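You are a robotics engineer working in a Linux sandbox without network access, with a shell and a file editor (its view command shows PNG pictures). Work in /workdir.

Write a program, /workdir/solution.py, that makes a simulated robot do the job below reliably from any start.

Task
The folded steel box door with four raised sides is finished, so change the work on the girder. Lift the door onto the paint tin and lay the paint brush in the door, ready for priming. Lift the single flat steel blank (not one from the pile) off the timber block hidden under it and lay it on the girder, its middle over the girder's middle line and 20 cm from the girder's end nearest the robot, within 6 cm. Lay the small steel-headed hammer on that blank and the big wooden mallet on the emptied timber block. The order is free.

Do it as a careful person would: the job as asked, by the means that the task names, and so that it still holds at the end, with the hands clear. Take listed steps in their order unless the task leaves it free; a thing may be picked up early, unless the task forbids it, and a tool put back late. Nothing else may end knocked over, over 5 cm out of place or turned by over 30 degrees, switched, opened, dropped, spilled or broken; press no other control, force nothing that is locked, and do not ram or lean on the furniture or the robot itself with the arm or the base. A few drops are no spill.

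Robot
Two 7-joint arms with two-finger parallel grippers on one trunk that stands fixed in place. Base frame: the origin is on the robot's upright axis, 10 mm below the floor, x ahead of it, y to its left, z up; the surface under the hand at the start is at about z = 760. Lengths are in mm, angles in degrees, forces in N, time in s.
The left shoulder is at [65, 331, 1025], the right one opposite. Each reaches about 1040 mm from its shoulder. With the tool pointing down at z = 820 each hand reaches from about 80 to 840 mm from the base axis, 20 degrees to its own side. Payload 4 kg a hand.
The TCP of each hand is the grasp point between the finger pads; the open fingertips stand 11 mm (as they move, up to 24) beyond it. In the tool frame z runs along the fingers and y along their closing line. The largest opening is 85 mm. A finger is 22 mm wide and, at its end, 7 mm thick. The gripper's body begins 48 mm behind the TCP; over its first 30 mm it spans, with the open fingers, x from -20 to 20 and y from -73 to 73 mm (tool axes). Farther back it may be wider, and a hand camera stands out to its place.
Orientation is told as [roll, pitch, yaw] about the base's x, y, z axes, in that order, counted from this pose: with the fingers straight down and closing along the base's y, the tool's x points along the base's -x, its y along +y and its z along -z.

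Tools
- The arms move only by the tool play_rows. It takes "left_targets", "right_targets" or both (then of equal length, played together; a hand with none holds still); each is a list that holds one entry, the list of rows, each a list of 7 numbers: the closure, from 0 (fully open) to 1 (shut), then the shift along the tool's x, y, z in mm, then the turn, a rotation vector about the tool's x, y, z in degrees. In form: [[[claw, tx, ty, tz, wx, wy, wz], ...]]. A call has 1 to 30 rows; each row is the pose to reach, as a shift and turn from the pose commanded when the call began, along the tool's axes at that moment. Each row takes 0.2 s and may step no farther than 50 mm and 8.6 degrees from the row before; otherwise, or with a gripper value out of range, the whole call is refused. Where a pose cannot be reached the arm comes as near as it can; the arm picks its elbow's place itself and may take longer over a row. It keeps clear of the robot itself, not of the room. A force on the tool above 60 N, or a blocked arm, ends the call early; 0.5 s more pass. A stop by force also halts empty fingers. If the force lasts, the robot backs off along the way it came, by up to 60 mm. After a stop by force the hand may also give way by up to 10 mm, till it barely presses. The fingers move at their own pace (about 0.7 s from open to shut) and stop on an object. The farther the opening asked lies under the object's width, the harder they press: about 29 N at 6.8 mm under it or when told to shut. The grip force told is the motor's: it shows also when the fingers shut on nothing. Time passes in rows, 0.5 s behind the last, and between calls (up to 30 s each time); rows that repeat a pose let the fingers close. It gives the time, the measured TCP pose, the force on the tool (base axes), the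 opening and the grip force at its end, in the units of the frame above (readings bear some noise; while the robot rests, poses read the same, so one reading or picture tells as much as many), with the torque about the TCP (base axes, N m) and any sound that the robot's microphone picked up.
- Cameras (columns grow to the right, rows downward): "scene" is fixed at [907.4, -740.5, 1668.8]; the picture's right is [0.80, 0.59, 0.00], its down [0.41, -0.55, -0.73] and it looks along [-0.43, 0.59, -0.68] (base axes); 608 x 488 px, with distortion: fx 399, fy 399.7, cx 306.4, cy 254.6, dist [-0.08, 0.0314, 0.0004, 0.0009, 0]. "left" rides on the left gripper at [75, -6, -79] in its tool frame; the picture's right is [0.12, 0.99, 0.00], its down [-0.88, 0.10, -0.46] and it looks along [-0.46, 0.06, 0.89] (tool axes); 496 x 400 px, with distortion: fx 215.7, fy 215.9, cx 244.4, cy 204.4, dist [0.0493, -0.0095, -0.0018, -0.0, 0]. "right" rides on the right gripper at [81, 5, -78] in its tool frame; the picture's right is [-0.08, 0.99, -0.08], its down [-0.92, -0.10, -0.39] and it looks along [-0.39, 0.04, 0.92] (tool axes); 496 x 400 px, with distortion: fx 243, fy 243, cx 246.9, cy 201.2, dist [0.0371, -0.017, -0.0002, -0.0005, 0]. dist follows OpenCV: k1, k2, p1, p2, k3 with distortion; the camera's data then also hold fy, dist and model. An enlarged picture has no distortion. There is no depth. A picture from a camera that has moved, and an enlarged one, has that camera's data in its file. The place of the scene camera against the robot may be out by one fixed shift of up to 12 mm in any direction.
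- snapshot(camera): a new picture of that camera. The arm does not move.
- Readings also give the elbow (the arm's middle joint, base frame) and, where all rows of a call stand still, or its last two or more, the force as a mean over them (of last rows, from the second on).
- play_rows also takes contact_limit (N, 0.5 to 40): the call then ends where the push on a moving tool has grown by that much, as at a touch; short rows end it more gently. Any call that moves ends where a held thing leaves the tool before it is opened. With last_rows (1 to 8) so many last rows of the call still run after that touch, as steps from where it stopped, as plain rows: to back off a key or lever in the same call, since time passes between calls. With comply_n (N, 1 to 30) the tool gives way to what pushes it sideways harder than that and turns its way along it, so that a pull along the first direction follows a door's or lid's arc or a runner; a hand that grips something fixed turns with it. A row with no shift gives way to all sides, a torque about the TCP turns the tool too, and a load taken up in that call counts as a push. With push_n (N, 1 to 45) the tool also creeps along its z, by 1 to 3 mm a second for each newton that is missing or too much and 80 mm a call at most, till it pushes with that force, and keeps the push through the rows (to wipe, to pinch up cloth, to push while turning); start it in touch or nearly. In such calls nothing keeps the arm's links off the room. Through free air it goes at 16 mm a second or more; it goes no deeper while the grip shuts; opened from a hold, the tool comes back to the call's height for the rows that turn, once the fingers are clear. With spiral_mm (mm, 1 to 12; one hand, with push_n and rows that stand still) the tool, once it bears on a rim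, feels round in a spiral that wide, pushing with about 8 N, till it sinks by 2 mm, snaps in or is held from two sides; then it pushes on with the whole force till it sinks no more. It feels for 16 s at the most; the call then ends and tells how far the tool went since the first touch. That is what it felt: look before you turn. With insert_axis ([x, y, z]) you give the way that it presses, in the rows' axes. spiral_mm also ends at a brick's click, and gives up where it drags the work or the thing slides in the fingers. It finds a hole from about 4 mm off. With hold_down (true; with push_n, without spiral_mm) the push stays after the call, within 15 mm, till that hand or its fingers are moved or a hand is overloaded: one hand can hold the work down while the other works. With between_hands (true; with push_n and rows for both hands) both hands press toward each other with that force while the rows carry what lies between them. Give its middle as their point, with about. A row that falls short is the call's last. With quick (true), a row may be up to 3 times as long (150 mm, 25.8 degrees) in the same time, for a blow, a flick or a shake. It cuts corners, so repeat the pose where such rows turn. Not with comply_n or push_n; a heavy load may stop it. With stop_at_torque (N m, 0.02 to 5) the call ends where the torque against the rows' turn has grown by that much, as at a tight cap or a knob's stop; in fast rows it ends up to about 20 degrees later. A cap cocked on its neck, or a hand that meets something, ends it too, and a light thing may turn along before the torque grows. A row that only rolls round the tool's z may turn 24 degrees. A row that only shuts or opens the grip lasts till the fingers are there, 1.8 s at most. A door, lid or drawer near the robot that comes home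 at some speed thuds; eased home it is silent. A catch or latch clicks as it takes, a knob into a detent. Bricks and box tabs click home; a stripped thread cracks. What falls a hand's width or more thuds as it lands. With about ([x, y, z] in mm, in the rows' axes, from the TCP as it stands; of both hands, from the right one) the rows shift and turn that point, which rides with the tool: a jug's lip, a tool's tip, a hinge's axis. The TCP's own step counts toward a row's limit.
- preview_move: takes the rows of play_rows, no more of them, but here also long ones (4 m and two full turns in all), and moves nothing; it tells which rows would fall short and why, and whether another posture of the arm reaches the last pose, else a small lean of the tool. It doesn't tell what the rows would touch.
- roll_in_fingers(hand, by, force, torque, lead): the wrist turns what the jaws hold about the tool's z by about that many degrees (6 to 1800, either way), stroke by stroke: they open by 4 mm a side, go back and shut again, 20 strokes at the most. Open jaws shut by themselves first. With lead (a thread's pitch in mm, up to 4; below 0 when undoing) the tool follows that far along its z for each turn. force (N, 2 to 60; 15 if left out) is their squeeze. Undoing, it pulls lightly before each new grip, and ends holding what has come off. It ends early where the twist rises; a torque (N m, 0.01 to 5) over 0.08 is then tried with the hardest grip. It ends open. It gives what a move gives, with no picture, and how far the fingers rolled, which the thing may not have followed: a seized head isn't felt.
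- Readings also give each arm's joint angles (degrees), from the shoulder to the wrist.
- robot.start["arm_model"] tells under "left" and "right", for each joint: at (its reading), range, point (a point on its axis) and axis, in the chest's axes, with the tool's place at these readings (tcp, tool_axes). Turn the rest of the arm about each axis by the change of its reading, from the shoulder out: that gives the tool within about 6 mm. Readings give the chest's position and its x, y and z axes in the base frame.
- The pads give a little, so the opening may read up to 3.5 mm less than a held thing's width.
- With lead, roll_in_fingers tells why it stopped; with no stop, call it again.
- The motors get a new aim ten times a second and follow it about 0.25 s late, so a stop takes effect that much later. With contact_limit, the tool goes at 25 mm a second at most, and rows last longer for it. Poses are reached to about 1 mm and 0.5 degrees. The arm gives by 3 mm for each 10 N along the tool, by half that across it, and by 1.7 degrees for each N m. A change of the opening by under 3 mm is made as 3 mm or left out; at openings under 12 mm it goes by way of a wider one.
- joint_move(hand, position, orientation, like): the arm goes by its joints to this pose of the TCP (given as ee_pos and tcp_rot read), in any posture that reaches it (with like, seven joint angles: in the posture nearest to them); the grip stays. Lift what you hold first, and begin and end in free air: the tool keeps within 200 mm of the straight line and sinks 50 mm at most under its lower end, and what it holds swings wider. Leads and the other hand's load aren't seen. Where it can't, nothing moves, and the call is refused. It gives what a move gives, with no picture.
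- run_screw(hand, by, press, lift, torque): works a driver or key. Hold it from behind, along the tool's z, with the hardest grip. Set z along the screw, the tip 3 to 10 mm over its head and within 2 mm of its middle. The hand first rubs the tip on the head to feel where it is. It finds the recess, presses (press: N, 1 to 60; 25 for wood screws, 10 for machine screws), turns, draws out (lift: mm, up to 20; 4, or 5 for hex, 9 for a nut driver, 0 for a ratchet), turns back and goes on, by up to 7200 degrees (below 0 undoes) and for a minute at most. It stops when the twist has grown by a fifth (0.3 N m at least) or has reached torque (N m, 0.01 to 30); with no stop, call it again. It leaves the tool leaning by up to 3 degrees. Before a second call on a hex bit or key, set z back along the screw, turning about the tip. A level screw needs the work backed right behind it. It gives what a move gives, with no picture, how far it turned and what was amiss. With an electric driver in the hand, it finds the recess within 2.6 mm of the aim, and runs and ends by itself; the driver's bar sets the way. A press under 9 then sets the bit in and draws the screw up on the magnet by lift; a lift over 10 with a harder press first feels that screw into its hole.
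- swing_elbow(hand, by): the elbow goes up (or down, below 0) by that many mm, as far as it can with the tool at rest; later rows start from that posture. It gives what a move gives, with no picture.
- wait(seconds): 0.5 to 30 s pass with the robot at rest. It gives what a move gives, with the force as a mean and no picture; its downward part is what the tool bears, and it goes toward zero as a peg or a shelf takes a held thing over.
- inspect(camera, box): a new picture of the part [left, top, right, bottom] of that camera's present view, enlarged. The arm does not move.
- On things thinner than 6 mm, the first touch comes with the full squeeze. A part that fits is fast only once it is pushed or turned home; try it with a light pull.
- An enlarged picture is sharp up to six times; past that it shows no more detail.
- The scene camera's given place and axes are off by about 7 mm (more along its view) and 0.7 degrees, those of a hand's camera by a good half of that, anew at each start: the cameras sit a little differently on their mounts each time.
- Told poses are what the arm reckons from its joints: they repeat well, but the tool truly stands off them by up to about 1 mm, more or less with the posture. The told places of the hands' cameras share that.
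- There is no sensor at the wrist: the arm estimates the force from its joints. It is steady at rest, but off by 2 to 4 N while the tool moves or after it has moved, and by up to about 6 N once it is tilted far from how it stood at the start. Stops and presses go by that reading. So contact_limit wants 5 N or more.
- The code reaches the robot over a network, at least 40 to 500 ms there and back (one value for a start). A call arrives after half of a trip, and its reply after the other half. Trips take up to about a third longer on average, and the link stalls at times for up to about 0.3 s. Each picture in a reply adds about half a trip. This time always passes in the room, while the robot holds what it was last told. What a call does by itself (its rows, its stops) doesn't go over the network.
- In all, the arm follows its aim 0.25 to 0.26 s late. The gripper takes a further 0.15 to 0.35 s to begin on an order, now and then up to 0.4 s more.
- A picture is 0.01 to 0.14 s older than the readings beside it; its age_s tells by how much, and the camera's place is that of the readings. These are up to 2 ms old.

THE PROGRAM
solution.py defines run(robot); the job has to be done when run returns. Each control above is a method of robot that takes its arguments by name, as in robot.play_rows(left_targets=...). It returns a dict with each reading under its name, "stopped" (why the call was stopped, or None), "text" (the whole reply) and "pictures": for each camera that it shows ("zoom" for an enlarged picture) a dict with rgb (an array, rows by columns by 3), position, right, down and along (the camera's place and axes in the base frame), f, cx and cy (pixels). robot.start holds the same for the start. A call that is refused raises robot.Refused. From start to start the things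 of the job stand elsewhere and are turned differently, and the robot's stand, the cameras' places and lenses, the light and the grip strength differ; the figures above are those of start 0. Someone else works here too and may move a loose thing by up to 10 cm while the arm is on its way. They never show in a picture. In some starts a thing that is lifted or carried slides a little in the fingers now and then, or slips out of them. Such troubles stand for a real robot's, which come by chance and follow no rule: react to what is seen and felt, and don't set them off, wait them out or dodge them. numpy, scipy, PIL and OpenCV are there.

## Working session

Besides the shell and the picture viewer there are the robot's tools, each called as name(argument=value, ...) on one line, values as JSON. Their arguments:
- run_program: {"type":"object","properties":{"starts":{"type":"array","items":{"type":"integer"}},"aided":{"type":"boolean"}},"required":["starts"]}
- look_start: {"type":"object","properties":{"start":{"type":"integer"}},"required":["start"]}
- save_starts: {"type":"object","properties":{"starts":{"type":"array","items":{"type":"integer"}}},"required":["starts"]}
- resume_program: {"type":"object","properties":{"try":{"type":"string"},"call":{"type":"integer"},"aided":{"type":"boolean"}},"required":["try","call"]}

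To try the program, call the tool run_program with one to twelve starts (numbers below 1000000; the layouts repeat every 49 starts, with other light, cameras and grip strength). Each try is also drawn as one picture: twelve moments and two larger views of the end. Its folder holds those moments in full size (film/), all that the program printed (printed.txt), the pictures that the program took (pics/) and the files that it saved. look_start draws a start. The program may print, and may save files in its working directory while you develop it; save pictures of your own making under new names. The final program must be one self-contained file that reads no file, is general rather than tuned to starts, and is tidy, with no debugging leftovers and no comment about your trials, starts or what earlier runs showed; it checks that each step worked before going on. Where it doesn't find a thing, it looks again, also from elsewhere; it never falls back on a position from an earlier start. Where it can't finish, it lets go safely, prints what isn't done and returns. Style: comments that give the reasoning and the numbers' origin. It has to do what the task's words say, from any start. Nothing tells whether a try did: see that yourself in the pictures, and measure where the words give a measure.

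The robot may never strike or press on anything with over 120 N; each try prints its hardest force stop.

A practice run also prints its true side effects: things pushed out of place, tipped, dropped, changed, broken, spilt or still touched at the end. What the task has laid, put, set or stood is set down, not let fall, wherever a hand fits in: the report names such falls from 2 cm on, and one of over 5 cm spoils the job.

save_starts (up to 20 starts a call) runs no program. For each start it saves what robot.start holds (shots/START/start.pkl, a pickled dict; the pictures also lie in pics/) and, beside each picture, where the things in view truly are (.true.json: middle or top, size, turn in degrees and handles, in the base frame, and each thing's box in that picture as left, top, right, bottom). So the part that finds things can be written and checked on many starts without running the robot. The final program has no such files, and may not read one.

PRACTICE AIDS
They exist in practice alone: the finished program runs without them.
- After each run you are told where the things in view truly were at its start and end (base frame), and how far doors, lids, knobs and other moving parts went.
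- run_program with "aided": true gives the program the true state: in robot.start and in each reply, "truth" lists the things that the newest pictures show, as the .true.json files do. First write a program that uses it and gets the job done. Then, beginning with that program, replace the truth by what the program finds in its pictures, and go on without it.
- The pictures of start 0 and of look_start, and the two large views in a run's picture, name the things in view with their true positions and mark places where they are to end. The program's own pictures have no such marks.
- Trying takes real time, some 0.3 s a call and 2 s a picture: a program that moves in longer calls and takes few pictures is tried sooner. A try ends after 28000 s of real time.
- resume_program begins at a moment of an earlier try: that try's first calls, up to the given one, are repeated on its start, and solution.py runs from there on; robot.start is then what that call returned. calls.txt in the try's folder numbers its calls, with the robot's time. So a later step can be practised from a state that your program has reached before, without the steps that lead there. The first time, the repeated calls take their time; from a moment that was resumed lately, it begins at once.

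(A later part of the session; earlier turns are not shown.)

```bash
cd /workdir && cmp solution.py sol_v8.py && echo same && wc -l solution.py && ls runs | tail -30 && cat dev/meas.py && ls runs/039_start2032 && cat runs/039_start2032/printed.txt
```

```text
same
1750 solution.py
033_start40
033_start8
034_start8
035_start21
036_start1000
036_start1004
036_start1008
036_start1012
036_start1016
036_start1020
036_start1024
036_start1028
036_start1032
036_start1036
036_start1040
036_start1044
037_start1012
038_start1012
039_start2002
039_start2003
039_start2009
039_start2010
039_start2018
039_start2021
039_start2025
039_start2028
039_start2031
039_start2032
039_start2035
039_start2039
import numpy as np,sys
# start | tin xyz | door xyz | brush xyz | blank xyz | girder xyz yaw | hammer xyz | mallet xyz | block xyz
for line in sys.stdin:
    v=np.array(line.split(),float)
    if not len(v): continue
    s=v[0]; tin,door,br,bl,g=v[1:16].reshape(5,3); yaw=np.radians(v[16]+90); ha,ma,bk=v[17:].reshape(3,3)
    R=np.array([[np.cos(yaw),np.sin(yaw)],[-np.sin(yaw),np.cos(yaw)]])
    f=lambda a,b:'%s dz%+.0f'%((R@(a-b)[:2]).round().astype(int),(a-b)[2])
    p=R@(bl-g)[:2]+[800,0]
    print(int(s),'door-tin',f(door,tin),'| brush-door',f(br,door),'| blank from end',p.round().astype(int),'off %.0f'%np.hypot(p[0]-200,p[1]),'| hammer-blank',f(ha,bl),'| mallet-block',f(ma,bk))
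calls.txt
film
film.png
pics
printed.txt
solution.py
While moving the brush: it slipped out of the fingers.
While moving the brush: it slipped out of the fingers.
While moving the brush: it slipped out of the fingers.
All five things are seen in their places.
```

View /workdir/runs/039_start2032/film.png

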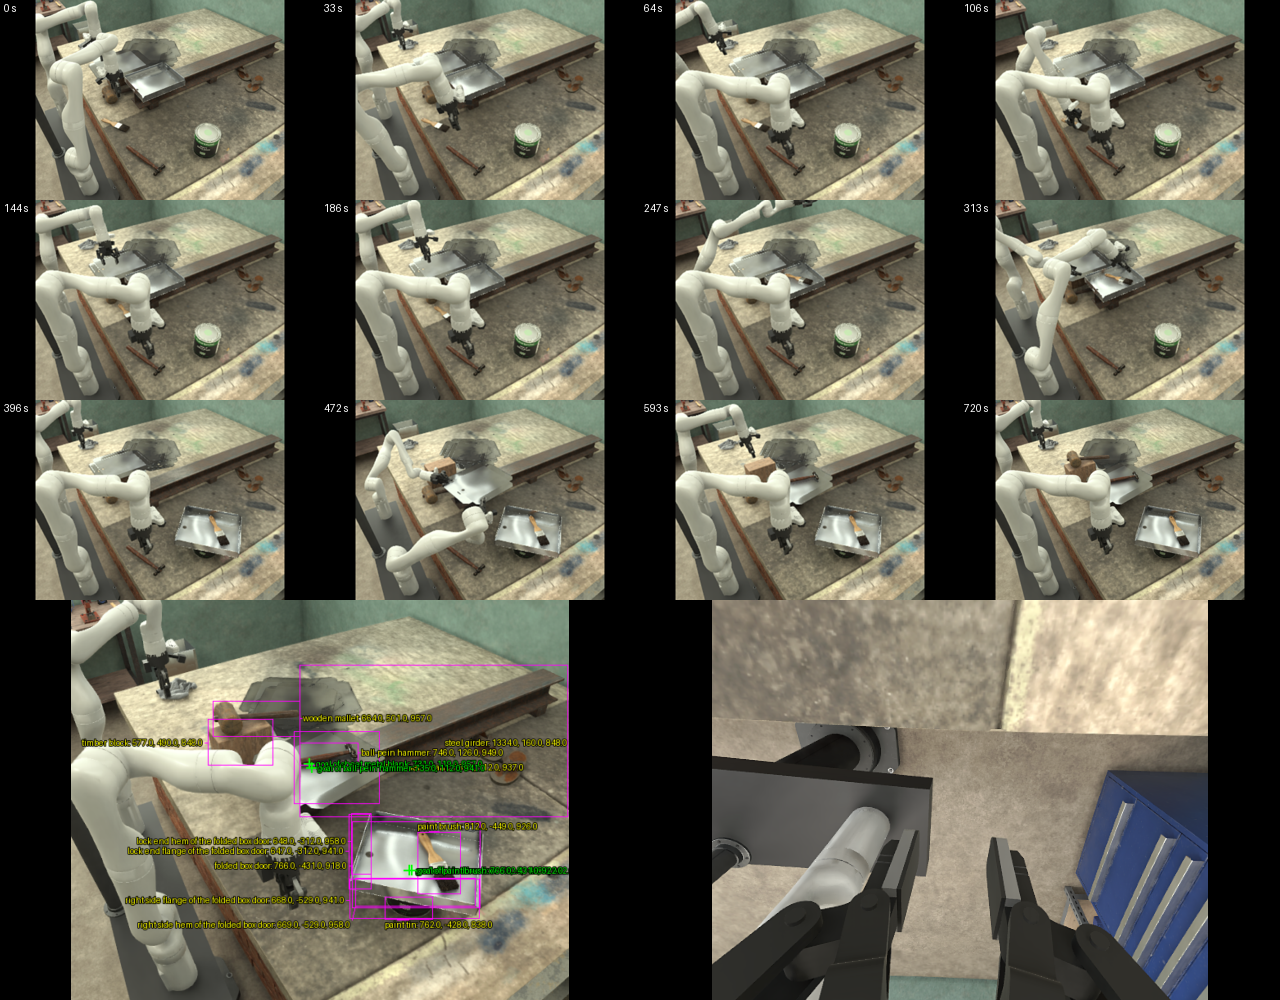

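```bash
cd /workdir && wc -l runs/039_start2032/calls.txt && cut -c1-220 runs/039_start2032/calls.txt | sed -n 1,150p; ls runs/039_start2032/pics | head -100
```

```text
247 runs/039_start2032/calls.txt
1 4.9 s joint_move
2 8.5 s joint_move
3 11.9 s joint_move
4 12.1 s snapshot
5 17.1 s joint_move
6 18.4 s joint_move
7 18.6 s snapshot
8 21.1 s joint_move
9 21.3 s snapshot
10 26.3 s joint_move
11 27.5 s joint_move
12 27.7 s snapshot
13 32.6 s joint_move
14 34.2 s joint_move
15 34.4 s snapshot
16 37.2 s joint_move
17 42.0 s joint_move
18 44.4 s joint_move
19 44.6 s snapshot
20 49.5 s joint_move
21 49.8 s snapshot
22 52.3 s joint_move
23 52.5 s snapshot
24 57.4 s joint_move
25 59.3 s joint_move
26 59.5 s snapshot
27 64.5 s joint_move
28 66.6 s joint_move
29 66.8 s snapshot
30 86.5 s joint_move
31 88.1 s play_rows
32 89.3 s play_rows
33 89.5 s snapshot
34 100.5 s play_rows
35 100.7 s snapshot
36 104.3 s play_rows
37 106.2 s play_rows
38 112.9 s play_rows
39 114.4 s play_rows
40 116.2 s play_rows
41 118.2 s play_rows
42 119.5 s play_rows
43 121.6 s joint_move
44 121.8 s snapshot
45 126.7 s joint_move
46 131.4 s joint_move
47 131.6 s snapshot
48 143.5 s joint_move
49 148.4 s joint_move
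50 152.5 s joint_move
51 154.0 s play_rows
52 155.7 s play_rows
53 155.9 s snapshot
54 166.7 s play_rows
55 167.0 s snapshot
56 170.6 s play_rows
57 172.3 s play_rows
58 174.2 s play_rows
59 175.9 s play_rows
60 178.8 s play_rows
61 180.5 s joint_move
62 180.8 s snapshot
63 185.8 s joint_move
64 190.8 s joint_move
65 192.4 s joint_move
66 192.7 s snapshot
67 201.4 s joint_move
68 205.9 s joint_move
69 207.8 s joint_move
70 209.3 s play_rows
71 211.1 s play_rows
72 211.3 s snapshot
73 222.4 s play_rows
74 222.6 s snapshot
75 226.2 s play_rows
76 227.9 s play_rows
77 234.7 s play_rows
78 236.3 s play_rows
79 239.7 s play_rows
80 241.5 s play_rows
81 242.8 s play_rows
82 247.4 s joint_move
83 251.8 s joint_move
84 254.7 s joint_move
85 254.9 s snapshot
86 257.6 s joint_move
87 260.6 s joint_move
88 261.9 s joint_move
89 262.2 s snapshot
90 268.1 s joint_move
91 268.3 s snapshot
92 273.3 s joint_move
93 275.2 s joint_move
94 275.4 s snapshot
95 296.5 s joint_move
96 298.5 s joint_move
97 303.3 s joint_move
98 305.9 s joint_move
99 307.8 s play_rows
100 311.4 s joint_move
101 313.0 s joint_move
102 314.7 s play_rows
103 316.7 s play_rows
104 316.9 s snapshot
105 317.2 s snapshot
106 320.3 s play_rows
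107 320.5 s snapshot
108 320.9 s snapshot
109 324.8 s play_rows
110 326.8 s play_rows
111 328.9 s play_rows
112 329.2 s snapshot
113 334.8 s play_rows
114 336.5 s play_rows
115 343.7 s play_rows
116 345.3 s play_rows
117 349.0 s play_rows
118 351.0 s play_rows
119 354.6 s joint_move
120 359.0 s joint_move
121 364.4 s joint_move
122 366.3 s play_rows
123 368.7 s joint_move
124 368.9 s snapshot
125 374.1 s joint_move
126 375.9 s joint_move
127 376.2 s snapshot
128 378.6 s joint_move
129 378.9 s snapshot
130 383.9 s joint_move
131 387.8 s joint_move
132 388.0 s snapshot
133 393.1 s joint_move
134 395.8 s joint_move
135 400.1 s joint_move
136 400.3 s snapshot
137 403.4 s joint_move
138 403.7 s snapshot
139 420.5 s joint_move
140 424.4 s joint_move
141 425.9 s play_rows
142 430.8 s joint_move
143 435.6 s joint_move
144 437.1 s play_rows
145 438.3 s play_rows
146 438.5 s snapshot
147 438.9 s snapshot
148 447.3 s play_rows
149 452.1 s play_rows
150 454.6 s play_rows
000_left.json
000_left.png
000_right.json
000_right.png
000_scene.json
000_scene.png
005_right.json
005_right.png
009_right.json
009_right.png
011_right.json
011_right.png
015_right.json
015_right.png
019_right.json
019_right.png
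024_left.json
024_left.png
027_left.json
027_left.png
029_left.json
029_left.png
033_left.json
033_left.png
037_left.json
037_left.png
042_left.json
042_left.png
045_left.json
045_left.png
057_left.json
057_left.png
061_left.json
061_left.png
069_left.json
069_left.png
072_left.json
072_left.png
080_left.json
080_left.png
085_left.json
085_left.png
092_left.json
092_left.png
095_left.json
095_left.png
108_left.json
108_left.png
113_right.json
113_right.png
115_right.json
115_right.png
119_right.json
119_right.png
131_left.json
131_left.png
132_right.json
132_right.png
134_left.json
134_left.png
135_right.json
135_right.png
139_right.json
139_right.png
153_right.json
153_right.png
157_right.json
157_right.png
159_right.json
159_right.png
162_right.json
162_right.png
167_left.json
167_left.png
169_left.json
169_left.png
178_left.json
178_left.png
179_right.json
179_right.png
201_left.json
201_left.png
204_left.json
204_left.png
209_left.json
209_left.png
212_left.json
212_left.png
218_left.json
218_left.png
227_left.json
227_left.png
230_left.json
230_left.png
232_left.json
232_left.png
234_left.json
234_left.png
239_left.json
239_left.png
```

```bash
cd /workdir && grep -n "^def \|^class \|^    def " solution.py | sed -n 1,200p
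```

```text
61:def blank_outline():
69:class Setback(Exception):
72:    def __init__(self, message, moved=None, hindered=False):
79:def shift(x=0.0, y=0.0, z=0.0):
87:def spin(axis, degrees):
95:def lying(x, y, z, yaw):
99:def yaw_of(T):
103:def wrapped(degrees):
107:def carried(T, points):
112:def seen_from(T, other):
116:def between(A, B, share):
124:def distance(A, B):
133:def pointing(yaw, lean, roll=0):
140:def combinations(*choices):
145:def inside(polygon, points):
165:def solids_of(name, T):
188:def clearance(points, radii, solids):
201:def hand_balls(opening):
211:def balls_clearance(T, balls, solids):
226:def arm_posture(hand, T, swivel):
239:    def angles(v):
255:def both_wrists(joints):
260:def arm_room(hand, ways, swivels=(0, -30, 30), solids=()):
285:def gap_room(ways, balls, solids):
291:def unease(room):
310:def obstacles(things, *without):
317:def level_way(start, goal, lift, bulge=0.0, steps=4):
327:def finger_tip(opening):
332:def tip_below_tcp(lean, opening=0):
337:def shunned(hand, grips, failed):
343:def door_grips(hand):
357:def plan_door(door, goal, things, failed):
396:def round_about(T, shifts, turns):
402:def blank_goal(things):
407:def blank_grips(hand, near=None):
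423:    def depth(T, points):
441:class BlankPlanner:
450:    def __init__(self, things, failed=(), near=None):
483:    def room_at(self, hand, blank, grips, swivels):
488:    def estimate(self, door):
497:    def least_cost(self, door):
501:    def plan(self, door):
529:def plan_blank(things, failed):
534:def door_goals(things):
543:def choose_door_carry(things, failed):
570:def tool_grips(name):
598:def landing(name, goal):
609:def plan_tool(name, things, goals, goal_cost, failed):
615:    def raised(T, height):
620:    def column(T, count=8):
624:    def hand_room(hand, poses, opening):
627:    def way_out(T, grip):
682:def tool_outline(name):
688:def margin_within(name, poses, polygon):
693:def rectangle(half):
697:def brush_goals(things):
709:def hammer_goals(things):
722:def mallet_goals(things):
735:def parking_goals(name, edge, *arrangements):
760:def looking(target, span, yaw, lean, roll):
776:def fresh_view(target, table, solids, earlier, pose_of):
800:def blurred(image, sigma):
804:def nudge(six):
811:def edge_field(image):
824:def corners_of(solid, above):
833:class View:
838:    def __init__(self, picture, hand, tool, opening):
859:    def pixels(self, points):
864:    def cover(self, mask, points):
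869:    def unhidden(self, solids, height):
877:    def from_above(self, chart, mask):
891:def chart_of(area, height, step):
896:def table_matches(views, table, reach):
924:def calibrate(views):
930:    def unpacked(x):
936:    def gaps(x):
967:def edges_along(corners, spacing, radius=0, faces=(Z, Z), shade=ANY, part=0):
977:def ring_edges(frame, radius, spacing, **options):
984:def box_edges(half, height, spacing):
994:def rod_edges(axis, radius, spacing, **options):
998:def edges_of(name):
1045:def unit(vectors):
1049:def expected_field(outward, shade):
1055:def likely_poses(name, views, masks, area, support, count):
1085:def edges_in(view, mask, edges, T):
1098:def sampled(image, at):
1107:def judged(name, views, masks, T):
1122:def fitted(name, views, masks, T):
1158:def weight_of(name, T):
1163:def bearing(things, name, T, support):
1170:def apart(name, A, B):
1176:class Eyes:
1179:    def __init__(self, arms):
1184:    def view(self, hand, reply=None):
1191:    def view_from(self, hand, pose):
1196:    def survey(self, askew=0):
1200:    def look_round(self):
1215:    def accept(self, name, margin, pose):
1221:    def setting(self, name, views, level, held=None):
1227:    def search(self, name, views, area, height, pitches=(0,)):
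1234:    def search_all_tops(self, name, views, area):
1253:    def where_expected(self, name, views, held=None):
1260:    def look_at(self, name):
1278:    def settle(self, name):
1287:    def has_moved(self, name, views, tolerance=7.0, held=None):
1312:def eased(poses, step, reach):
1325:def leg_at(way, T):
1330:class Arms:
1333:    def __init__(self, robot):
1338:    def pose(self, hand):
1343:    def width(self, hand):
1346:    def call(self, control, **arguments):
1353:    def play(self, rows, **options):
1370:    def follow(self, ways, step=40, **options):
1378:    def move(self, ways, step=40, **options):
1383:    def creep(self, ways):
1387:    def expect(self, poses, stopped, slack=10):
1398:    def bear(self, way, grips, step, **options):
1404:    def set_opening(self, hands, opening):
1409:    def grasp(self, holds):
1413:    def holding(self, holds):
1418:    def chain(self, hand, joints):
1430:    def joint_way(self, hand, goal, floor):
1448:    def hop(self, hand, way, poses):
1467:    def travel(self, hand, pose, table, posture=None):
1485:    def rest(self, hand, table):
1492:def one_hop(way, poses):
1501:def aloft(hand, T, height):
1525:class Job:
1526:    def __init__(self, robot):
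1536:    def work(self):
1546:    def do_steps(self):
1557:    def due(self, name):
1561:    def done(self, name):
1571:    def step(self, name):
1580:    def attempt(self, name, carry, support):
1603:    def plan(self, name, things):
1610:    def next_carry(self, name):
1633:    def check_unmoved(self, name, hands, **options):
1637:    def take(self, name, holds, opening):
1661:    def carry(self, name, carry, support):
1680:    def let_go(self, ways, opening):
1686:    def take_across(self, name, carry, grips, support):
1704:    def set_down(self, name, over, goal, grips):
1720:    def take_back(self, name, carry, grips, opening):
1733:    def finish(self):
1744:def run(robot):
```

```bash
cd /workdir && sed -n 1325,1750p solution.py
```

```text
def leg_at(way, T):
    """The number of the way's leg on which this pose lies."""
    return int(np.argmin([distance(a, T)[0] + distance(T, b)[0] - distance(a, b)[0] for a, b in zip(way, way[1:])]))


class Arms:
    """Moves the hands along absolute poses, on top of the robot's relative rows."""

    def __init__(self, robot):
        self.robot = robot
        self.readings = robot.start
        self.closure = {hand: 1 - min(self.width(hand) / 85, 1) for hand in HANDS}

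    def pose(self, hand):
        T = shift(*self.readings[f"{hand}_ee_pos"])
        T[:3, :3] = Rotation.from_euler("xyz", self.readings[f"{hand}_tcp_rot"], degrees=True).as_matrix()
        return T @ DOWN

    def width(self, hand):
        return self.readings[f"{hand}_grip_width"]

    def call(self, control, **arguments):
        try:
            self.readings = getattr(self.robot, control)(**arguments)
        except self.robot.Refused as refusal:
            raise Setback(f"{control} was refused: {refusal}", hindered=True) from None
        return self.readings["stopped"]

    def play(self, rows, **options):
        """Play one pose a row for each hand; gives why it stopped early, or None.

        Rows count from the commanded pose, which a stop or a load moves off. Counting them from the measured
        pose brings the hand back to where it is wanted."""
        count = len(next(iter(rows.values())))
        for first in range(0, count, 30):
            targets = {}
            for hand, poses in rows.items():
                steps = seen_from(self.pose(hand), np.array(poses[first:first + 30]))
                turns = Rotation.from_matrix(steps[:, :3, :3]).as_rotvec(degrees=True)
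                targets[f"{hand}_targets"] = [np.c_[np.full(len(steps), self.closure[hand]), steps[:, :3, 3], turns].tolist()]
            stopped = self.call("play_rows", **targets, **options)
            if stopped:
                return stopped
        return None

    def follow(self, ways, step=40, **options):
        """Move the hands together through their poses; gives why they stopped early, or None."""
        ways = {hand: [self.pose(hand), *way] for hand, way in ways.items()}
        legs = np.max([[distance(a, b) for a, b in zip(way, way[1:])] for way in ways.values()], 0)
        rows = eased(legs, step, 320)       # 40 mm are then 7.2 degrees, of the 8.6 that a row may turn
        return self.play({hand: [between(way[leg], way[leg + 1], share) for leg, share in rows]
                          for hand, way in ways.items()}, **options)

    def move(self, ways, step=40, **options):
        """Like follow, but it has to get there."""
        stopped = self.follow(ways, step, **options)
        self.expect({hand: way[-1] for hand, way in ways.items()}, stopped)

    def creep(self, ways):
        """Move close by things: slowly, and ending at the first touch."""
        self.move(ways, 15, contact_limit=TOUCH)

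    def expect(self, poses, stopped, slack=10):
        """Make sure that the move ran through, and ended within `slack` mm of these poses."""
        if stopped:
            raise Setback(f"the move was stopped: {stopped}", hindered=True)
        for hand, pose in poses.items():
            if distance(self.pose(hand), pose)[0] > 5:      # a nearly straight arm arrives late
                self.call("wait", seconds=1)
            mm, degrees = distance(self.pose(hand), pose)
            if mm > slack or degrees > 5:
                raise Setback(f"the {hand} hand fell short by {mm:.0f} mm and {degrees:.0f} degrees", hindered=True)

    def bear(self, way, grips, step, **options):
        """Take a held thing through its poses, so that the hands keep their places on it."""
        rows = eased([distance(a, b) for a, b in zip(way, way[1:])], step, 320)
        poses = [between(way[leg], way[leg + 1], share) for leg, share in rows]
        return self.play({hand: [T @ grip for T in poses] for hand, grip in grips.items()}, **options)

    def set_opening(self, hands, opening):
        for hand in hands:
            self.closure[hand] = 1 - opening / 85
        self.play({hand: [self.pose(hand)] * 2 for hand in hands})

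    def grasp(self, holds):
        """Shut the fingers just far enough for their full force. Shut on nothing, their tips would reach into the table."""
        self.set_opening(holds, max(min(hold.width for hold in holds.values()) - SQUEEZE, 0))

    def holding(self, holds):
        """The hands whose fingers press on something of about the expected width."""
        return [hand for hand, hold in holds.items() if self.readings[f"{hand}_finger_force"] > 5
                and max(hold.width - SQUEEZE, 0) + 0.5 <= self.width(hand) <= hold.width + SQUEEZE]

    def chain(self, hand, joints):
        """The tool's poses, and the elbow's places, for rows of joint angles."""
        model = self.robot.start["arm_model"][hand]
        T = shift(*self.robot.start["chest position"])
        for i, (at, point, axis) in enumerate(zip(model["at"], np.array(model["point"]), np.array(model["axis"]))):
            T = T @ shift(*point) @ spin(axis / np.linalg.norm(axis), joints[:, i] - at) @ shift(*-point)
            if i == 3:
                elbow = carried(T, [point])[:, 0]
        tool = shift(*model["tcp"])
        tool[:3, :3] = Rotation.from_matrix(np.transpose(model["tool_axes"])).as_matrix()
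        return T @ tool, elbow

    def joint_way(self, hand, goal, floor):
        """Closely spaced joint angles up to the goal, such that hand and elbow stay over the floor and off the mast.

        Where the straight way would dip, the arm first rears up: upper arm upright, forearm rising."""
        now, best = np.array(self.readings[f"{hand}_joint angles"]), None
        for rearing in (0, 0.35, 0.7, 1):
            stations = np.array([now, now + (goal - now) * 0.1, goal - (goal - now) * 0.1, goal])
            stations[1:3, [1, 3]] += rearing * (np.array([10, 65]) - stations[1:3, [1, 3]])
            way = np.concatenate([np.linspace(a, b, int(np.abs(b - a).max() / 3) + 2) for a, b in zip(stations, stations[1:])])
            poses, elbow = self.chain(hand, way)
            below = [Solid(shift(), (2000, 2000), 0, 0, floor)]
            gap = min(balls_clearance(poses, hand_balls(85), below + OWN_BODY[:1]).min(), elbow[:, 2].min() - 70 - floor)
            if best is None or gap > best[0] + 1:
                best = gap, way, poses
            if gap >= 0:
                break
        return best[1:]

    def hop(self, hand, way, poses):
        """One joint_move along the first part of a way; gives how many of its steps that took the arm."""
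        # Hops do not end with the wrist straight, where a pose says nothing about its joints.
        ends = [i for i in range(1, len(way)) if abs(way[i, 5]) > 15 or i == len(way) - 1]
        ends = list(itertools.takewhile(lambda i: one_hop(way[:i + 1], poses[:i + 1]), ends)) or [1]
        while True:
            pose = poses[ends[-1]]
            orientation = Rotation.from_matrix((pose @ DOWN)[:3, :3]).as_euler("xyz", degrees=True)
            try:
                stopped = self.call("joint_move", hand=hand, position=pose[:3, 3].tolist(),
                                    orientation=orientation.tolist(), like=way[ends[-1]].tolist())
            except Setback:
                ends = ends[:len(ends) // 2]
                if not ends:
                    raise
            else:
                self.expect({hand: pose}, stopped)
                return ends[-1]

    def travel(self, hand, pose, table, posture=None):
        """Go over all things to a pose in free air, ending with the wrist turned as in the given posture.

        A long joint_move may take any way round, with the elbow low. So it is given short hops along a checked way."""
        start, end = (aloft(hand, T, table + TRAVEL_HEIGHT) for T in (self.pose(hand), pose))
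        if distance(start, self.pose(hand))[0] > 25:
            self.move({hand: [start]})
        if posture is None:
            posture = arm_posture(hand, end, 0)[0]
        postures = np.concatenate([both_wrists(arm_posture(hand, end, swivel)[0]) for swivel in (0, -30, 30)])
        goal = postures[np.abs(postures - posture).sum(-1).argmin()]
        way, poses = self.joint_way(hand, np.clip(goal, -JOINT_RANGES + 3, JOINT_RANGES - 3), table + ABOVE_ALL)
        poses[-1], at = end, 0
        while at < len(way) - 1:
            at += self.hop(hand, way[at:], poses[at:])
        if distance(end, pose)[0] > 1:
            self.move({hand: [pose]})

    def rest(self, hand, table):
        """Out of the other arm's way, high on its own side."""
        pose = shift(330, 520 * SIDE[hand], table + 400) @ pointing(0, 0)
        if distance(self.pose(hand), pose)[0] > 20:
            self.travel(hand, pose, table)


def one_hop(way, poses):
    """Whether joint_move will take this way as it is. It allows 200 mm off the straight line and 50 mm of sinking, and
    while no joint turns by a right angle, it cannot mistake the posture for that with the wrist bent the other way."""
    places = poses[:, :3, 3]
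    off = np.linalg.norm(places - np.linspace(places[0], places[-1], len(places)), axis=-1)
    sinking = min(places[0, 2], places[-1, 2]) - places[:, 2].min()
    return off.max() < 110 and sinking < 20 and np.abs(way[-1] - way[0]).max() < 80


def aloft(hand, T, height):
    """The pose raised to this height, and moved toward or from the shoulder as far as keeps it well in reach."""
    T = shift(z=max(height - T[2, 3], 0)) @ T
    wrist = T[:3, 3] - WRIST_TO_TCP * T[:3, 2] - SHOULDER[hand]
    out = np.hypot(*wrist[:2])
    nearest, farthest = (np.sqrt(max(span ** 2 - wrist[2] ** 2, 0)) for span in (FOLDED + 30, STRETCHED - 25))
    return shift(*(wrist[:2] / out * (np.clip(out, nearest, farthest) - out))) @ T


# ---------------------------------------------------------------- the job
# support: what it is to end on. after: the step that has to be done before. aside: the tool to get clear first.
# load: N that each hand still bears when the thing is about to land.
Step = namedtuple("Step", "words support after aside load")
# The order is free. The brush goes in first, while the door still lies firmly on the girder.
STEPS = {"brush": Step("the brush in the door", "door", None, "brush", 1),
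         "door": Step("the door on the tin", "tin", None, "hammer", 5),
         "blank": Step("the blank on the girder", "girder", "door", "mallet", 5),
         "hammer": Step("the hammer on the blank", "blank", "blank", "hammer", 3),
         "mallet": Step("the mallet on the timber block", "block", "blank", "mallet", 3)}
EASY = 18.0                # room that is worth no detour to improve on
HOPELESS = -25.0           # room at which the hand would surely touch, or fall short
ROUNDS = 8                 # of looking and carrying, for each step


class Job:
    def __init__(self, robot):
        self.arms = Arms(robot)
        self.eyes = Eyes(self.arms)
        self.things = self.eyes.things
        self.false_alarms = set()      # things that seemed moved from close by, but proved not to be
        self.failed = {name: [] for name in STEPS}      # holds with which an arm touched something or fell short
        self.stuck = set()             # steps whose thing was sought everywhere in vain, or for which no way was found
        self.rounds = dict.fromkeys(STEPS, 0)
        self.edge = None

    def work(self):
        self.eyes.look_round()
        # The table's edge runs square to the girder, and each tool has its weight over the table.
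        self.edge = min((seen_from(self.things["girder"], weight_of(name, self.things[name]))[0, 3]
                         for name in TOOLS if name not in self.eyes.doubtful), default=0)
        self.do_steps()
        # A later step may have disturbed an earlier one unseen, so each is looked at once more, and mended if need be.
        self.eyes.doubtful.update(STEPS)
        self.do_steps()

    def do_steps(self):
        """Work on the first step that is not seen to be done, until none is left that is worth another round."""
        self.stuck.clear()
        while name := next(filter(self.due, STEPS), None):
            self.rounds[name] += 1
            try:
                self.step(name)
            except Setback as setback:
                print(f"Cannot get {STEPS[name].words} for now: {setback}.")
                self.stuck.add(name)

    def due(self, name):
        after = STEPS[name].after
        return name not in self.stuck and self.rounds[name] < ROUNDS and not self.done(name) and (not after or self.done(after))

    def done(self, name):
        """Whether the thing was last seen where the task wants it."""
        support = STEPS[name].support
        if name not in self.things or {name, support} & self.eyes.doubtful:
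            return False
        T = self.things[name]
        if name == "blank":       # 15 of the 60 mm allowed are kept for errors of sight
            return distance(T, blank_goal(self.things))[0] < 45
        return bearing(self.things, name, T, support) > 20

    def step(self, name):
        """Look at what is in doubt, and make the next carry unless the thing is seen in its place."""
        self.eyes.settle(STEPS[name].support)
        self.eyes.settle(name)
        if not self.done(name):
            if name == "door" and bearing(self.things, name, self.things[name], "tin") < 0:
                self.eyes.look_at("tin")      # it was last seen a good while ago, and the door will hide it
            self.attempt(*self.next_carry(name))

    def attempt(self, name, carry, support):
        """One carry, and a look at what came of it."""
        before, moved = dict(self.things), None
        riders = [tool for tool in TOOLS if name in TOPS and bearing(before, tool, before[tool], name) > 0]
        try:
            self.carry(name, carry, support)
        except Setback as setback:
            print(f"While moving the {name}: {setback}.")
            moved = setback.moved
            if setback.hindered:
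                self.failed[name].append(carry.holds)
        if name not in TOOLS:          # a sheet that is moved may open the way, or the view
            self.stuck.clear()
        for tool in riders:
            self.things[tool] = self.things[name] @ seen_from(before[name], before[tool])
        self.eyes.doubtful.update({name, moved or name, *riders})
        for thing in (moved or name, name, *riders):
            self.eyes.settle(thing)
        if name in TOOLS and support and self.eyes.has_moved(support, self.eyes.last_look):
            self.eyes.doubtful.add(support)
        if moved and apart(moved, before[moved], self.things[moved]).max() < 5:
            self.false_alarms.add(moved)

    def plan(self, name, things):
        if name == "door":
            return choose_door_carry(things, self.failed[name])
        if name == "blank":
            return plan_blank(things, self.failed[name])
        return plan_tool(name, things, *TOOL_GOALS[name](things), self.failed[name])

    def next_carry(self, name):
        """What to carry next for this step, how, and onto what.

        A tool is first put aside if it would be hard to take from under a sheet that is about to overhang it, or if
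        no one hand reaches both it and its goal."""
        carry, tool = self.plan(name, self.things), STEPS[name].aside
        if tool not in self.eyes.doubtful and not self.done(tool):
            after = self.things
            if tool != name:
                after = {**after, "blank": blank_goal(after), name: carry.goal}
                after.pop("brush")      # it rides in the door
            later = carry if tool == name else self.plan(tool, after)
            if later.room < EASY:
                aside = plan_tool(tool, self.things, *parking_goals(tool, self.edge, self.things, after), self.failed[tool])
                if min(aside.room, self.plan(tool, {**after, tool: aside.goal}).room) > max(later.room + 5, HOPELESS):
                    return tool, aside, None
        if name == "brush" and carry.room < 0 and self.due("door"):
            if self.plan(name, {**self.things, "door": self.plan("door", self.things).goal}).room > carry.room + 5:
                raise Setback("the door is in the way, and goes first")
        if carry.room < HOPELESS:
            raise Setback(f"no hand can get at the {name} and take it there")
        return name, carry, STEPS[name].support

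    def check_unmoved(self, name, hands, **options):
        if name not in self.false_alarms and self.eyes.has_moved(name, [*map(self.eyes.view, hands)], **options):
            raise Setback(f"the {name} is no longer where it was seen", moved=name)

    def take(self, name, holds, opening):
        """Bring the hands into their grips and shut them. On any trouble they come out the way they went in."""
        arms, table = self.arms, self.eyes.table
        for hand in HANDS:
            if hand not in holds or hand == "right" and len(holds) == 2:
                arms.rest(hand, table)
        for hand, hold in holds.items():
            arms.travel(hand, hold.approach[0], table, hold.posture)
        arms.set_opening(holds, opening)
        try:
            self.check_unmoved(name, holds)
            arms.creep({hand: hold.approach[1:-1] for hand, hold in holds.items()})
            if name != "blank":      # level cameras see the sheet edge on
                self.check_unmoved(name, holds)
            arms.creep({hand: hold.approach[-1:] for hand, hold in holds.items()})
            arms.grasp(holds)
            if len(arms.holding(holds)) < len(holds):
                raise Setback("the fingers did not shut on it")
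        except Setback:
            arms.set_opening(holds, opening)
            passed = min(leg_at(hold.approach, arms.pose(hand)) for hand, hold in holds.items())
            arms.follow({hand: hold.approach[passed::-1] for hand, hold in holds.items()}, 10)
            raise

    def carry(self, name, carry, support):
        """Take the thing, carry it and set it down. If that fails on the way, it is put back where it lay."""
        arms, holds, way = self.arms, carry.holds, carry.way
        opening = max(hold.opening for hold in holds.values())
        self.take(name, holds, opening)
        grips = {hand: seen_from(way[0], arms.pose(hand)) for hand in holds}
        try:
            self.take_across(name, carry, grips, support)
            self.set_down(name, *way[-2:], grips)
        except Setback:
            self.take_back(name, carry, grips, opening)
            raise
        self.things[name] = lying(*carry.goal[:2, 3], (carry.goal @ shift(MALLET_HEAD))[2, 3], yaw_of(carry.goal))
        if distance(way[-1], carry.goal)[0] > 1:      # the right hand draws the door the rest of the way
            self.let_go({"left": [way[-1] @ T for T in holds["left"].retreat]}, opening)
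            arms.bear([way[-1], carry.goal], {"right": grips["right"]}, 5)
            holds = {"right": holds["right"]}
        self.let_go({hand: [carry.goal @ T for T in hold.retreat] for hand, hold in holds.items()}, opening)

    def let_go(self, ways, opening):
        self.arms.set_opening(ways, opening)
        self.arms.follow({hand: way[:1] for hand, way in ways.items()}, 6)
        if any(len(way) > 1 for way in ways.values()):
            self.arms.follow({hand: way[1:] for hand, way in ways.items()}, 20)

    def take_across(self, name, carry, grips, support):
        """Lift slowly, go across and come down to just over the goal, minding the grip and the support."""
        def go(poses, step):
            stopped = self.arms.bear(poses, grips, step)
            if len(self.arms.holding(carry.holds)) < len(grips):
                raise Setback("it slipped out of the fingers")
            self.arms.expect({hand: poses[-1] @ grip for hand, grip in grips.items()}, stopped, slack=LANDING / 2)

        way = carry.way
        first, last = np.flatnonzero(way[:, 2, 3] > way[:, 2, 3].max() - 1)[[0, -1]]
        go(way[:first + 1], 10)
        if name == "door":        # later it hides the tin
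            self.check_unmoved(support, ["right"], tolerance=10, held={name: way[first]})
        go(way[first:last + 1], 25)
        if name in TOOLS and support:
            self.check_unmoved(support, grips, tolerance=12, held={name: way[last]})
        go(way[last:-1], 10)

    def set_down(self, name, over, goal, grips):
        """Lower the thing until it is felt to bear, which has to be at about the expected height."""
        hand, grip = next(iter(grips.items()))
        under = shift(z=-10 if name == "blank" else -18) @ goal
        for _ in range(2):
            # At 1.7 mm a row the arm's lag adds 2 mm, or 7 N, to the push.
            touched = self.arms.bear([over, goal, under], grips, 1.7, contact_limit=7 + STEPS[name].load)
            height = (self.arms.pose(hand) - goal @ grip)[2, 3]
            if height < 18:       # it may have slid that far in the fingers
                # The blank gives too softly for a touch to be felt, but the girder cannot have gone.
                if touched or name == "blank":
                    return
                raise Setback("nothing was felt under it")
            self.arms.bear([shift(z=height) @ goal, over], grips, 5)
        raise Setback(f"it met something {height:.0f} mm over its place", hindered=True)

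    def take_back(self, name, carry, grips, opening):
        """Go back along the way and let go where the thing lay. A hand that has lost its tool only opens and rises."""
        arms, way, holding = self.arms, carry.way, self.arms.holding(carry.holds)
        hand = (holding or list(grips))[0]
        here = arms.pose(hand) @ np.linalg.inv(grips[hand])
        if not holding and here[2, 3] > way[0, 2, 3] + 15 and name != "blank":
            arms.set_opening(grips, opening)
            self.things[name] = lying(*here[:2, 3], way[0, 2, 3], yaw_of(here))
            return
        arms.bear([here, *way[leg_at(way, here):0:-1], shift(z=10) @ way[0]], grips, 15)
        arms.bear([shift(z=10) @ way[0], way[0]], grips, 1.7, contact_limit=7 + STEPS[name].load)
        self.let_go({hand: hold.approach[-2::-1] for hand, hold in carry.holds.items()}, opening)

    def finish(self):
        """Take the hands clear, and say what is not done."""
        for hand in HANDS:
            try:
                self.arms.rest(hand, self.eyes.table)
            except Setback as setback:
                print(f"The {hand} hand is not back at rest: {setback}.")
        undone = [step.words for name, step in STEPS.items() if not self.done(name)]
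        print("Not done: " + "; ".join(undone) + "." if undone else "All five things are seen in their places.")


def run(robot):
    job = Job(robot)
    try:
        job.work()
    except Setback as setback:
        print(f"Cannot go on: {setback}.")
    job.finish()
```

```bash
cd /workdir && sed -n 1,78p solution.py; sed -n 566,758p solution.py
```

```text
"""Change the work on the girder: door onto the paint tin, brush into the door, blank onto the
girder, hammer onto the blank, mallet onto the timber block.

Door and blank weigh about 10 N each and can only be taken by a rim, 14 cm or more from their
middle. That lever prises a single gripper open, so both are carried with two hands. The tools are
carried with one. Everything is found by matching outlines in the hand cameras' pictures, every
grip is chosen by checking reach and clearance along the whole way, and every step ends with a look.

Units: mm, degrees, N. Poses are 4 x 4 matrices in the base frame. A thing's own frame lies under its
middle, on the surface that bears it, with x along its length (toward the head of a tool).
"""
import itertools
from collections import namedtuple

import cv2
import numpy as np
from scipy.optimize import least_squares
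from scipy.spatial.transform import Rotation

HANDS = ("left", "right")
SIDE = {"left": 1, "right": -1}
OTHER = {"left": "right", "right": "left"}
X, Y, Z = np.eye(3)

# ---------------------------------------------------------------- the things, as measured
DOOR = (169.0, 138.5)          # half length and half width of the door's floor
RIM = 46.0                     # height of its sides
FLAP = 58.0                    # a side with its hem, still flat on the blank
CHAMFER = 27.0                 # cut off each outer corner of such a flap
GIRDER_WIDTH = 133.0
BLOCK = (115.0, 60.0)          # half length and half width of the timber block
TRESTLE = 177.0                # girder and block are equally high
TIN_RADIUS, TIN_HEIGHT = 75.0, 158.0
MALLET_HEAD = 125.0            # from the mallet's middle to the axis of its head
MALLET_RADIUS = 42.0           # of that head
BLANK_FROM_END = 200.0         # asked for by the task, within 60 mm

# Tools. half_widths: (x, half width, height of that outline) from tail to head. grip: where the
# fingers take it, as near the centre of mass as the head allows. opening: the fingers' gap on the way there, 17 mm
# a side or more. balls: (x, y, z, radius) covering it.
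Tool = namedtuple("Tool", "half_widths grip opening mass_at balls")
TOOLS = {
    "brush": Tool(
        half_widths=[(-110, 4, 9), (-104, 11, 9), (-90, 15, 9), (-70, 14, 9), (-35, 11, 9), (-22, 12, 9),
                     (-5, 20, 10), (15, 24, 12), (53, 25, 12), (110, 25, 10)],
        grip=32, opening=85, mass_at=20,
        balls=[(x, 0, 9, 16) for x in (-95, -65, -35)] + [(x, y, 9, 15) for x in (5, 35, 65, 97) for y in (-12, 12)]),
    "hammer": Tool(
        half_widths=[(-137, 10, 11), (-125, 12.5, 11), (-40, 13, 11), (40, 12, 12), (100, 8.5, 12), (112, 8.5, 13),
                     (113, 41, 13), (136, 41, 13)],
        grip=22, opening=70, mass_at=22,
        balls=[(x, 0, 12, 14) for x in range(-125, 126, 25)] + [(124, y, 13, 15) for y in (-30, 30)]),
    "mallet": Tool(
        half_widths=[(-182, 7, 15), (-172, 13, 16), (-140, 14, 18), (0, 12, 30), (83, 10, 38), (84, 70, 42),
                     (125, 73, 42), (166, 70, 42), (167, 11, 45), (178, 11, 45)],
        grip=62, opening=70, mass_at=100,
        balls=[(x, 0, 30 + 0.088 * x, 16) for x in range(-165, 80, 30)] + [(MALLET_HEAD, y, 42, 46) for y in (-40, 0, 40)]),
}


def blank_outline():
    """The cross-shaped outline of the flat blank, as a closed polygon."""
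    a, b = DOOR
    corner = [(a + FLAP, b - CHAMFER), (a + FLAP - CHAMFER, b), (a, b), (a, b + FLAP - CHAMFER), (a - CHAMFER, b + FLAP)]
    half = corner + [(-x, y) for x, y in corner[::-1]]
    return np.array(half + [(-x, -y) for x, y in half])


class Setback(Exception):
    """A step did not go as planned; the message says what was seen or felt."""

    def __init__(self, message, moved=None, hindered=False):
        super().__init__(message)
        self.moved = moved            # the thing that seems to have been moved, if any
        self.hindered = hindered      # whether an arm could not go the way it was to


# ---------------------------------------------------------------- poses
# How far a tool may be drawn along or across itself, either way, before it is lifted.
DRAWS = [(40, 0), (80, 0), (130, 0), (180, 0), (240, 0), (0, 35), (0, 70)]


def tool_grips(name):
    """Grips across the tool, leaning along it, with the camera on either side; each with width, opening and cost."""
    tool, thick = TOOLS[name], name == "mallet"
    places = np.array([(tool.grip, tool.opening), *SPARE_GRIPS[name]])
    # Only the mallet's handle lies high enough for a hand that leans sideways.
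    spare, lean, sideways, roll = combinations(range(len(places)), np.arange(-45, 46, 11.25),
                                               (0, -14, 14) if thick else (0,), (0, 180))
    place, opening = places[spare].T
    along, *section = np.transpose(tool.half_widths)
    half_width, handle = (np.interp(place, along, values) for values in section)
    height = np.maximum(handle + 3, 2.5 + tip_below_tcp(lean, 2 * half_width))
    # The pads cross the handle below the TCP, so a leaning hand stands back by as much.
    back = np.minimum(height - handle, 15) * np.tan(np.radians(lean))
    grips = shift(place - back, 0, height) @ spin(X, sideways) @ pointing(0, lean, roll)
    # The finger tips go down to 2.5 mm over the surface; the rest of the hand has to keep well off it.
    balls = hand_balls(tool.opening)
    usable = balls_clearance(grips, balls[4:], [Solid(shift(), (400, 400), 0, -50, 0)]) > 8
    cost = 0.1 * np.abs(lean) + 0.5 * np.abs(sideways) + 20 * spare
    if thick:
        # Its head is too thick for the fingers, so it is held off balance and tips until the handle meets the hand:
        # by 41 degrees on the camera's side, by 54 on the other. A hand that leans that way lessens the tipping,
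        # but one that leans farther than that would rest on the handle.
        tipping = np.where(roll, 41, 54) - lean
        usable &= (0 < tipping) & (tipping < 55) & (balls_clearance(grips, balls, solids_of(name, shift())[:1]) > 0)
        cost += 0.15 * tipping
    return zip(grips[usable], 2 * half_width[usable], opening[usable], cost[usable])


def landing(name, goal):
    """The last poses before the goal, as they would be if the tool did not tip in the fingers.

    Lowered straight down, the tipped mallet would jam on its head. So the hand goes the way that lets the head roll."""
    if name != "mallet":
        return shift(z=[LANDING]) @ goal
    lever, tipping = MALLET_HEAD - TOOLS[name].grip, np.radians([55, 40, 25, 10])
    ahead = MALLET_RADIUS * tipping + lever * (1 - np.cos(tipping))
    return shift(*goal[:2, :1] * ahead, lever * np.sin(tipping)) @ goal


def plan_tool(name, things, goals, goal_cost, failed):
    """The best one-handed carry of a tool to one of the goals. One that reaches under a sheet is first drawn out."""
    start, tool = things[name], TOOLS[name]
    solids = obstacles(things, name)
    high = things["girder"][2, 3] + CARRY_HEIGHT + DROOP[name]

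    def raised(T, height):
        T = T.copy()
        T[..., 2, 3] = np.maximum(T[..., 2, 3], height)
        return T

    def column(T, count=8):
        """Poses from T up to the carrying height, along a new axis."""
        return np.stack([raised(T, height) for height in np.linspace(T[..., 2, 3].min(), high, count)], -3)

    def hand_room(hand, poses, opening):
        return np.minimum(arm_room(hand, poses, (0,))[0], gap_room(poses, hand_balls(opening), solids))

    def way_out(T, grip):
        """The empty hand's way: out along the fingers, then straight up."""
        clear = T @ grip @ shift(z=-55)
        return np.concatenate([(T @ grip)[..., None, :, :], column(clear)], -3)

    on_table = start[2, 3] < things["girder"][2, 3] + 20
    draws = np.array([(0, 0)] + [(s * x, s * y) for x, y in DRAWS for s in (1, -1) if on_table])
    drawn = start @ shift(*draws.T, 10)
    drawing = start @ shift(*(draws.T[..., None] * [0.33, 0.67, 1]), 10)
    lifts = np.concatenate([drawing[:, :2], column(drawn)], 1)
    # A tool that lies close beside something can do no better than not to come closer while it is drawn out.
    draw_cost = 0.05 * np.abs(draws).sum(-1)
    for solid in solids + OWN_BODY:
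        before, during, rising = (unease(gap_room(way, tool.balls, [solid])) for way in (drawing[0], drawing, column(drawn, 30)))
        draw_cost += np.maximum(during - before, 0) + rising

    options = []
    for hand in HANDS:
        for grip, width, opening, grip_cost in tool_grips(name):
            grip_cost += shunned(hand, grip, failed)
            pick = np.minimum(hand_room(hand, way_out(start, grip)[None], opening), hand_room(hand, lifts @ grip, opening))
            pick_cost = unease(pick) + draw_cost + grip_cost
            d = pick_cost.argmin()
            place = arm_room(hand, np.stack([goals @ grip, raised(goals, high) @ grip], 1), (0,))[0]
            place_cost = unease(place) + goal_cost
            options += [(pick_cost[d] + place_cost[g], hand, grip, width, opening, grip_cost, d, g)
                        for g in np.argsort(place_cost)[:12]]

    best = None
    for at_least, hand, grip, width, opening, grip_cost, d, g in sorted(options, key=lambda option: option[0])[:120]:
        if best is not None and at_least > best.cost:
            break
        # Across with the hand on a straight line, while the tool turns about it one way round or the other.
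        down = landing(name, goals[g])
        a, b = lifts[d, -1] @ shift(tool.grip), raised(down[0], high) @ shift(tool.grip)
        short_turn = wrapped(yaw_of(b) - yaw_of(a))
        for turn in (short_turn, short_turn - 360 * np.sign(short_turn)):
            share = np.linspace(0, 1, 13)[1:]
            x, y = (a[:2, 3] + share[:, None] * (b[:2, 3] - a[:2, 3])).T
            across = lying(x, y, high, yaw_of(a) + share * turn) @ shift(-tool.grip)
            approach, retreat = way_out(start, grip)[::-1], way_out(goals[g], grip)
            way = np.array([start, start @ shift(z=10), drawn[d], lifts[d, -1], *across, *down, goals[g]])
            in_air = np.concatenate([across, column(down[0])[::-1]])
            poses = np.concatenate([approach, lifts[d] @ grip, in_air @ grip, retreat])
            reach, posture = arm_room(hand, poses[None], solids=solids)
            # What the tool is laid on is no obstacle, so the last of the way is judged 20 mm higher.
            poses[-len(retreat):, 2, 3] += 20
            room = min(reach[0], gap_room(poses, hand_balls(opening), solids), gap_room(in_air, tool.balls, solids + OWN_BODY))
            cost = 2 * unease(room) + goal_cost[g] + draw_cost[d] + grip_cost + 0.015 * abs(turn)
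            if best is None or cost < best.cost:
                hold = Hold(grip, [*approach[[0, -2, -1]]], [*seen_from(goals[g], retreat[[1, -1]])], posture[0], width, opening)
                best = Carry(cost, room, {hand: hold}, way, goals[g])
    return best


def tool_outline(name):
    """The tool's outline as a polygon of (x, y, height)."""
    side = np.array(TOOLS[name].half_widths, float)
    return np.concatenate([side, side[::-1] * [1, -1, 1]])


def margin_within(name, poses, polygon):
    """How far the tool's outline keeps inside the polygon, for poses in the polygon's frame."""
    return inside(polygon, carried(poses, tool_outline(name))[..., :2]).min(-1)


def rectangle(half):
    return np.array([(1, 1), (-1, 1), (-1, -1), (1, -1)]) * np.array(half)


def brush_goals(things):
    """Flat on the door's floor, clear of its sides. The hand comes down over the tin, so as not to tip the door."""
    x, y, yaw = combinations((-40, 0, 40), (-40, 0, 40), np.arange(0, 360, 15.0))
    poses = lying(x, y, 1, yaw)
    goals = things["door"] @ poses
    on_tin = things["door"][2, 3] < things["girder"][2, 3] + (TRESTLE + TIN_HEIGHT) / 2
    middle = things["tin" if on_tin else "door"][:2, 3]
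    off = np.linalg.norm((goals @ shift(TOOLS["brush"].grip))[:, :2, 3] - middle, axis=-1)
    fits = margin_within("brush", poses, rectangle(DOOR)) > 25
    return goals[fits], (0.001 * (x ** 2 + y ** 2) + 0.02 * np.maximum(off - 50, 0) ** 2)[fits]


def hammer_goals(things):
    """Wholly on the blank, with its weight over the girder so that the sheet cannot tip."""
    x, y, yaw = combinations(np.arange(110, 261, 30.0), (-25, 0, 25), np.arange(0, 360, 15.0))
    goals = things["girder"] @ lying(x, y, TRESTLE + 1, yaw) @ shift(-TOOLS["hammer"].mass_at)
    poses = seen_from(things["blank"], goals)
    fits = margin_within("hammer", poses, blank_outline()) > 20
    return goals[fits], (0.001 * (poses[:, :2, 3] ** 2).sum(-1) + 0.004 * y ** 2)[fits]


# On the block the mallet's handle dips 5.5 degrees more than on the table, to meet the block's far edge.
MALLET_DIP = shift(MALLET_HEAD, 0, MALLET_RADIUS) @ spin(Y, -5.5) @ shift(-MALLET_HEAD, 0, -MALLET_RADIUS)


def mallet_goals(things):
    """Along the block, the head 35 mm past its middle: the mallet's weight and middle are then both over the block.

    The head is 24 mm longer than the block is wide. Borne by the two edges alone it rocks, and so walks along them.
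    Laid 22 mm to one side, it has one end on the block's face and lies still."""
    end, side, askew = combinations((0, 180), (-1, 1), (-4, 2, 8, 14))
    under_head = things["block"] @ spin(Z, end) @ lying(35, 22 * side, TRESTLE, askew * side)
    return under_head @ shift(-MALLET_HEAD) @ MALLET_DIP, 0.3 * np.abs(askew - 8)      # 8 brings the handle to the middle


TOOL_GOALS = {"brush": brush_goals, "hammer": hammer_goals, "mallet": mallet_goals}


def parking_goals(name, edge, *arrangements):
    """Free places on the table between the arms, out from under the sheets in each of these arrangements.

    `edge` tells how near to the robot the table is known to reach, along the girder from its end."""
    girder, tool = arrangements[0]["girder"], TOOLS[name]
    x, y, yaw = combinations(edge + np.arange(0, 241, 30.0), np.arange(-450, 451, 30.0), np.arange(0, 360, 30.0))
    poses = lying(x, y, 0, yaw) @ shift(-tool.grip)
    goals = girder @ poses[carried(poses, tool_outline(name) * [1, 0, 1])[..., 0].min(-1) > edge - 1]
    shadows = [solid._replace(low=-300) for things in arrangements for solid in obstacles(things, name)]
    room = np.minimum(gap_room(goals[:, None], tool.balls, shadows), balls_clearance(goals, [(tool.grip, 0, 30, 60)], shadows))
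    # Best midway between the arms; the mallet goes on to the left, so it may stay on that side.
    aside = (goals @ shift(tool.grip))[:, 1, 3] - (200 if name == "mallet" else 0)
    cost = 2 * unease(room - 10) + 0.0002 * aside ** 2
    best = np.argsort(cost)[:60]
    return goals[best], cost[best]


# ---------------------------------------------------------------- where to look from
NOMINAL_TABLE = 750.0      # the task gives about 760, and the robot's stand differs by 10 mm either way
# The hand cameras sit 78 mm beside the fingers and 79 behind the TCP. The fingers fill the lower third of the
# picture; the middle of the rest lies 12 degrees from the tool's z, toward the fingers.
CAMERA = np.array([78.0, 0.0, -79.0])
SIGHT = np.array([-np.sin(np.radians(12)), 0, np.cos(np.radians(12))])
```

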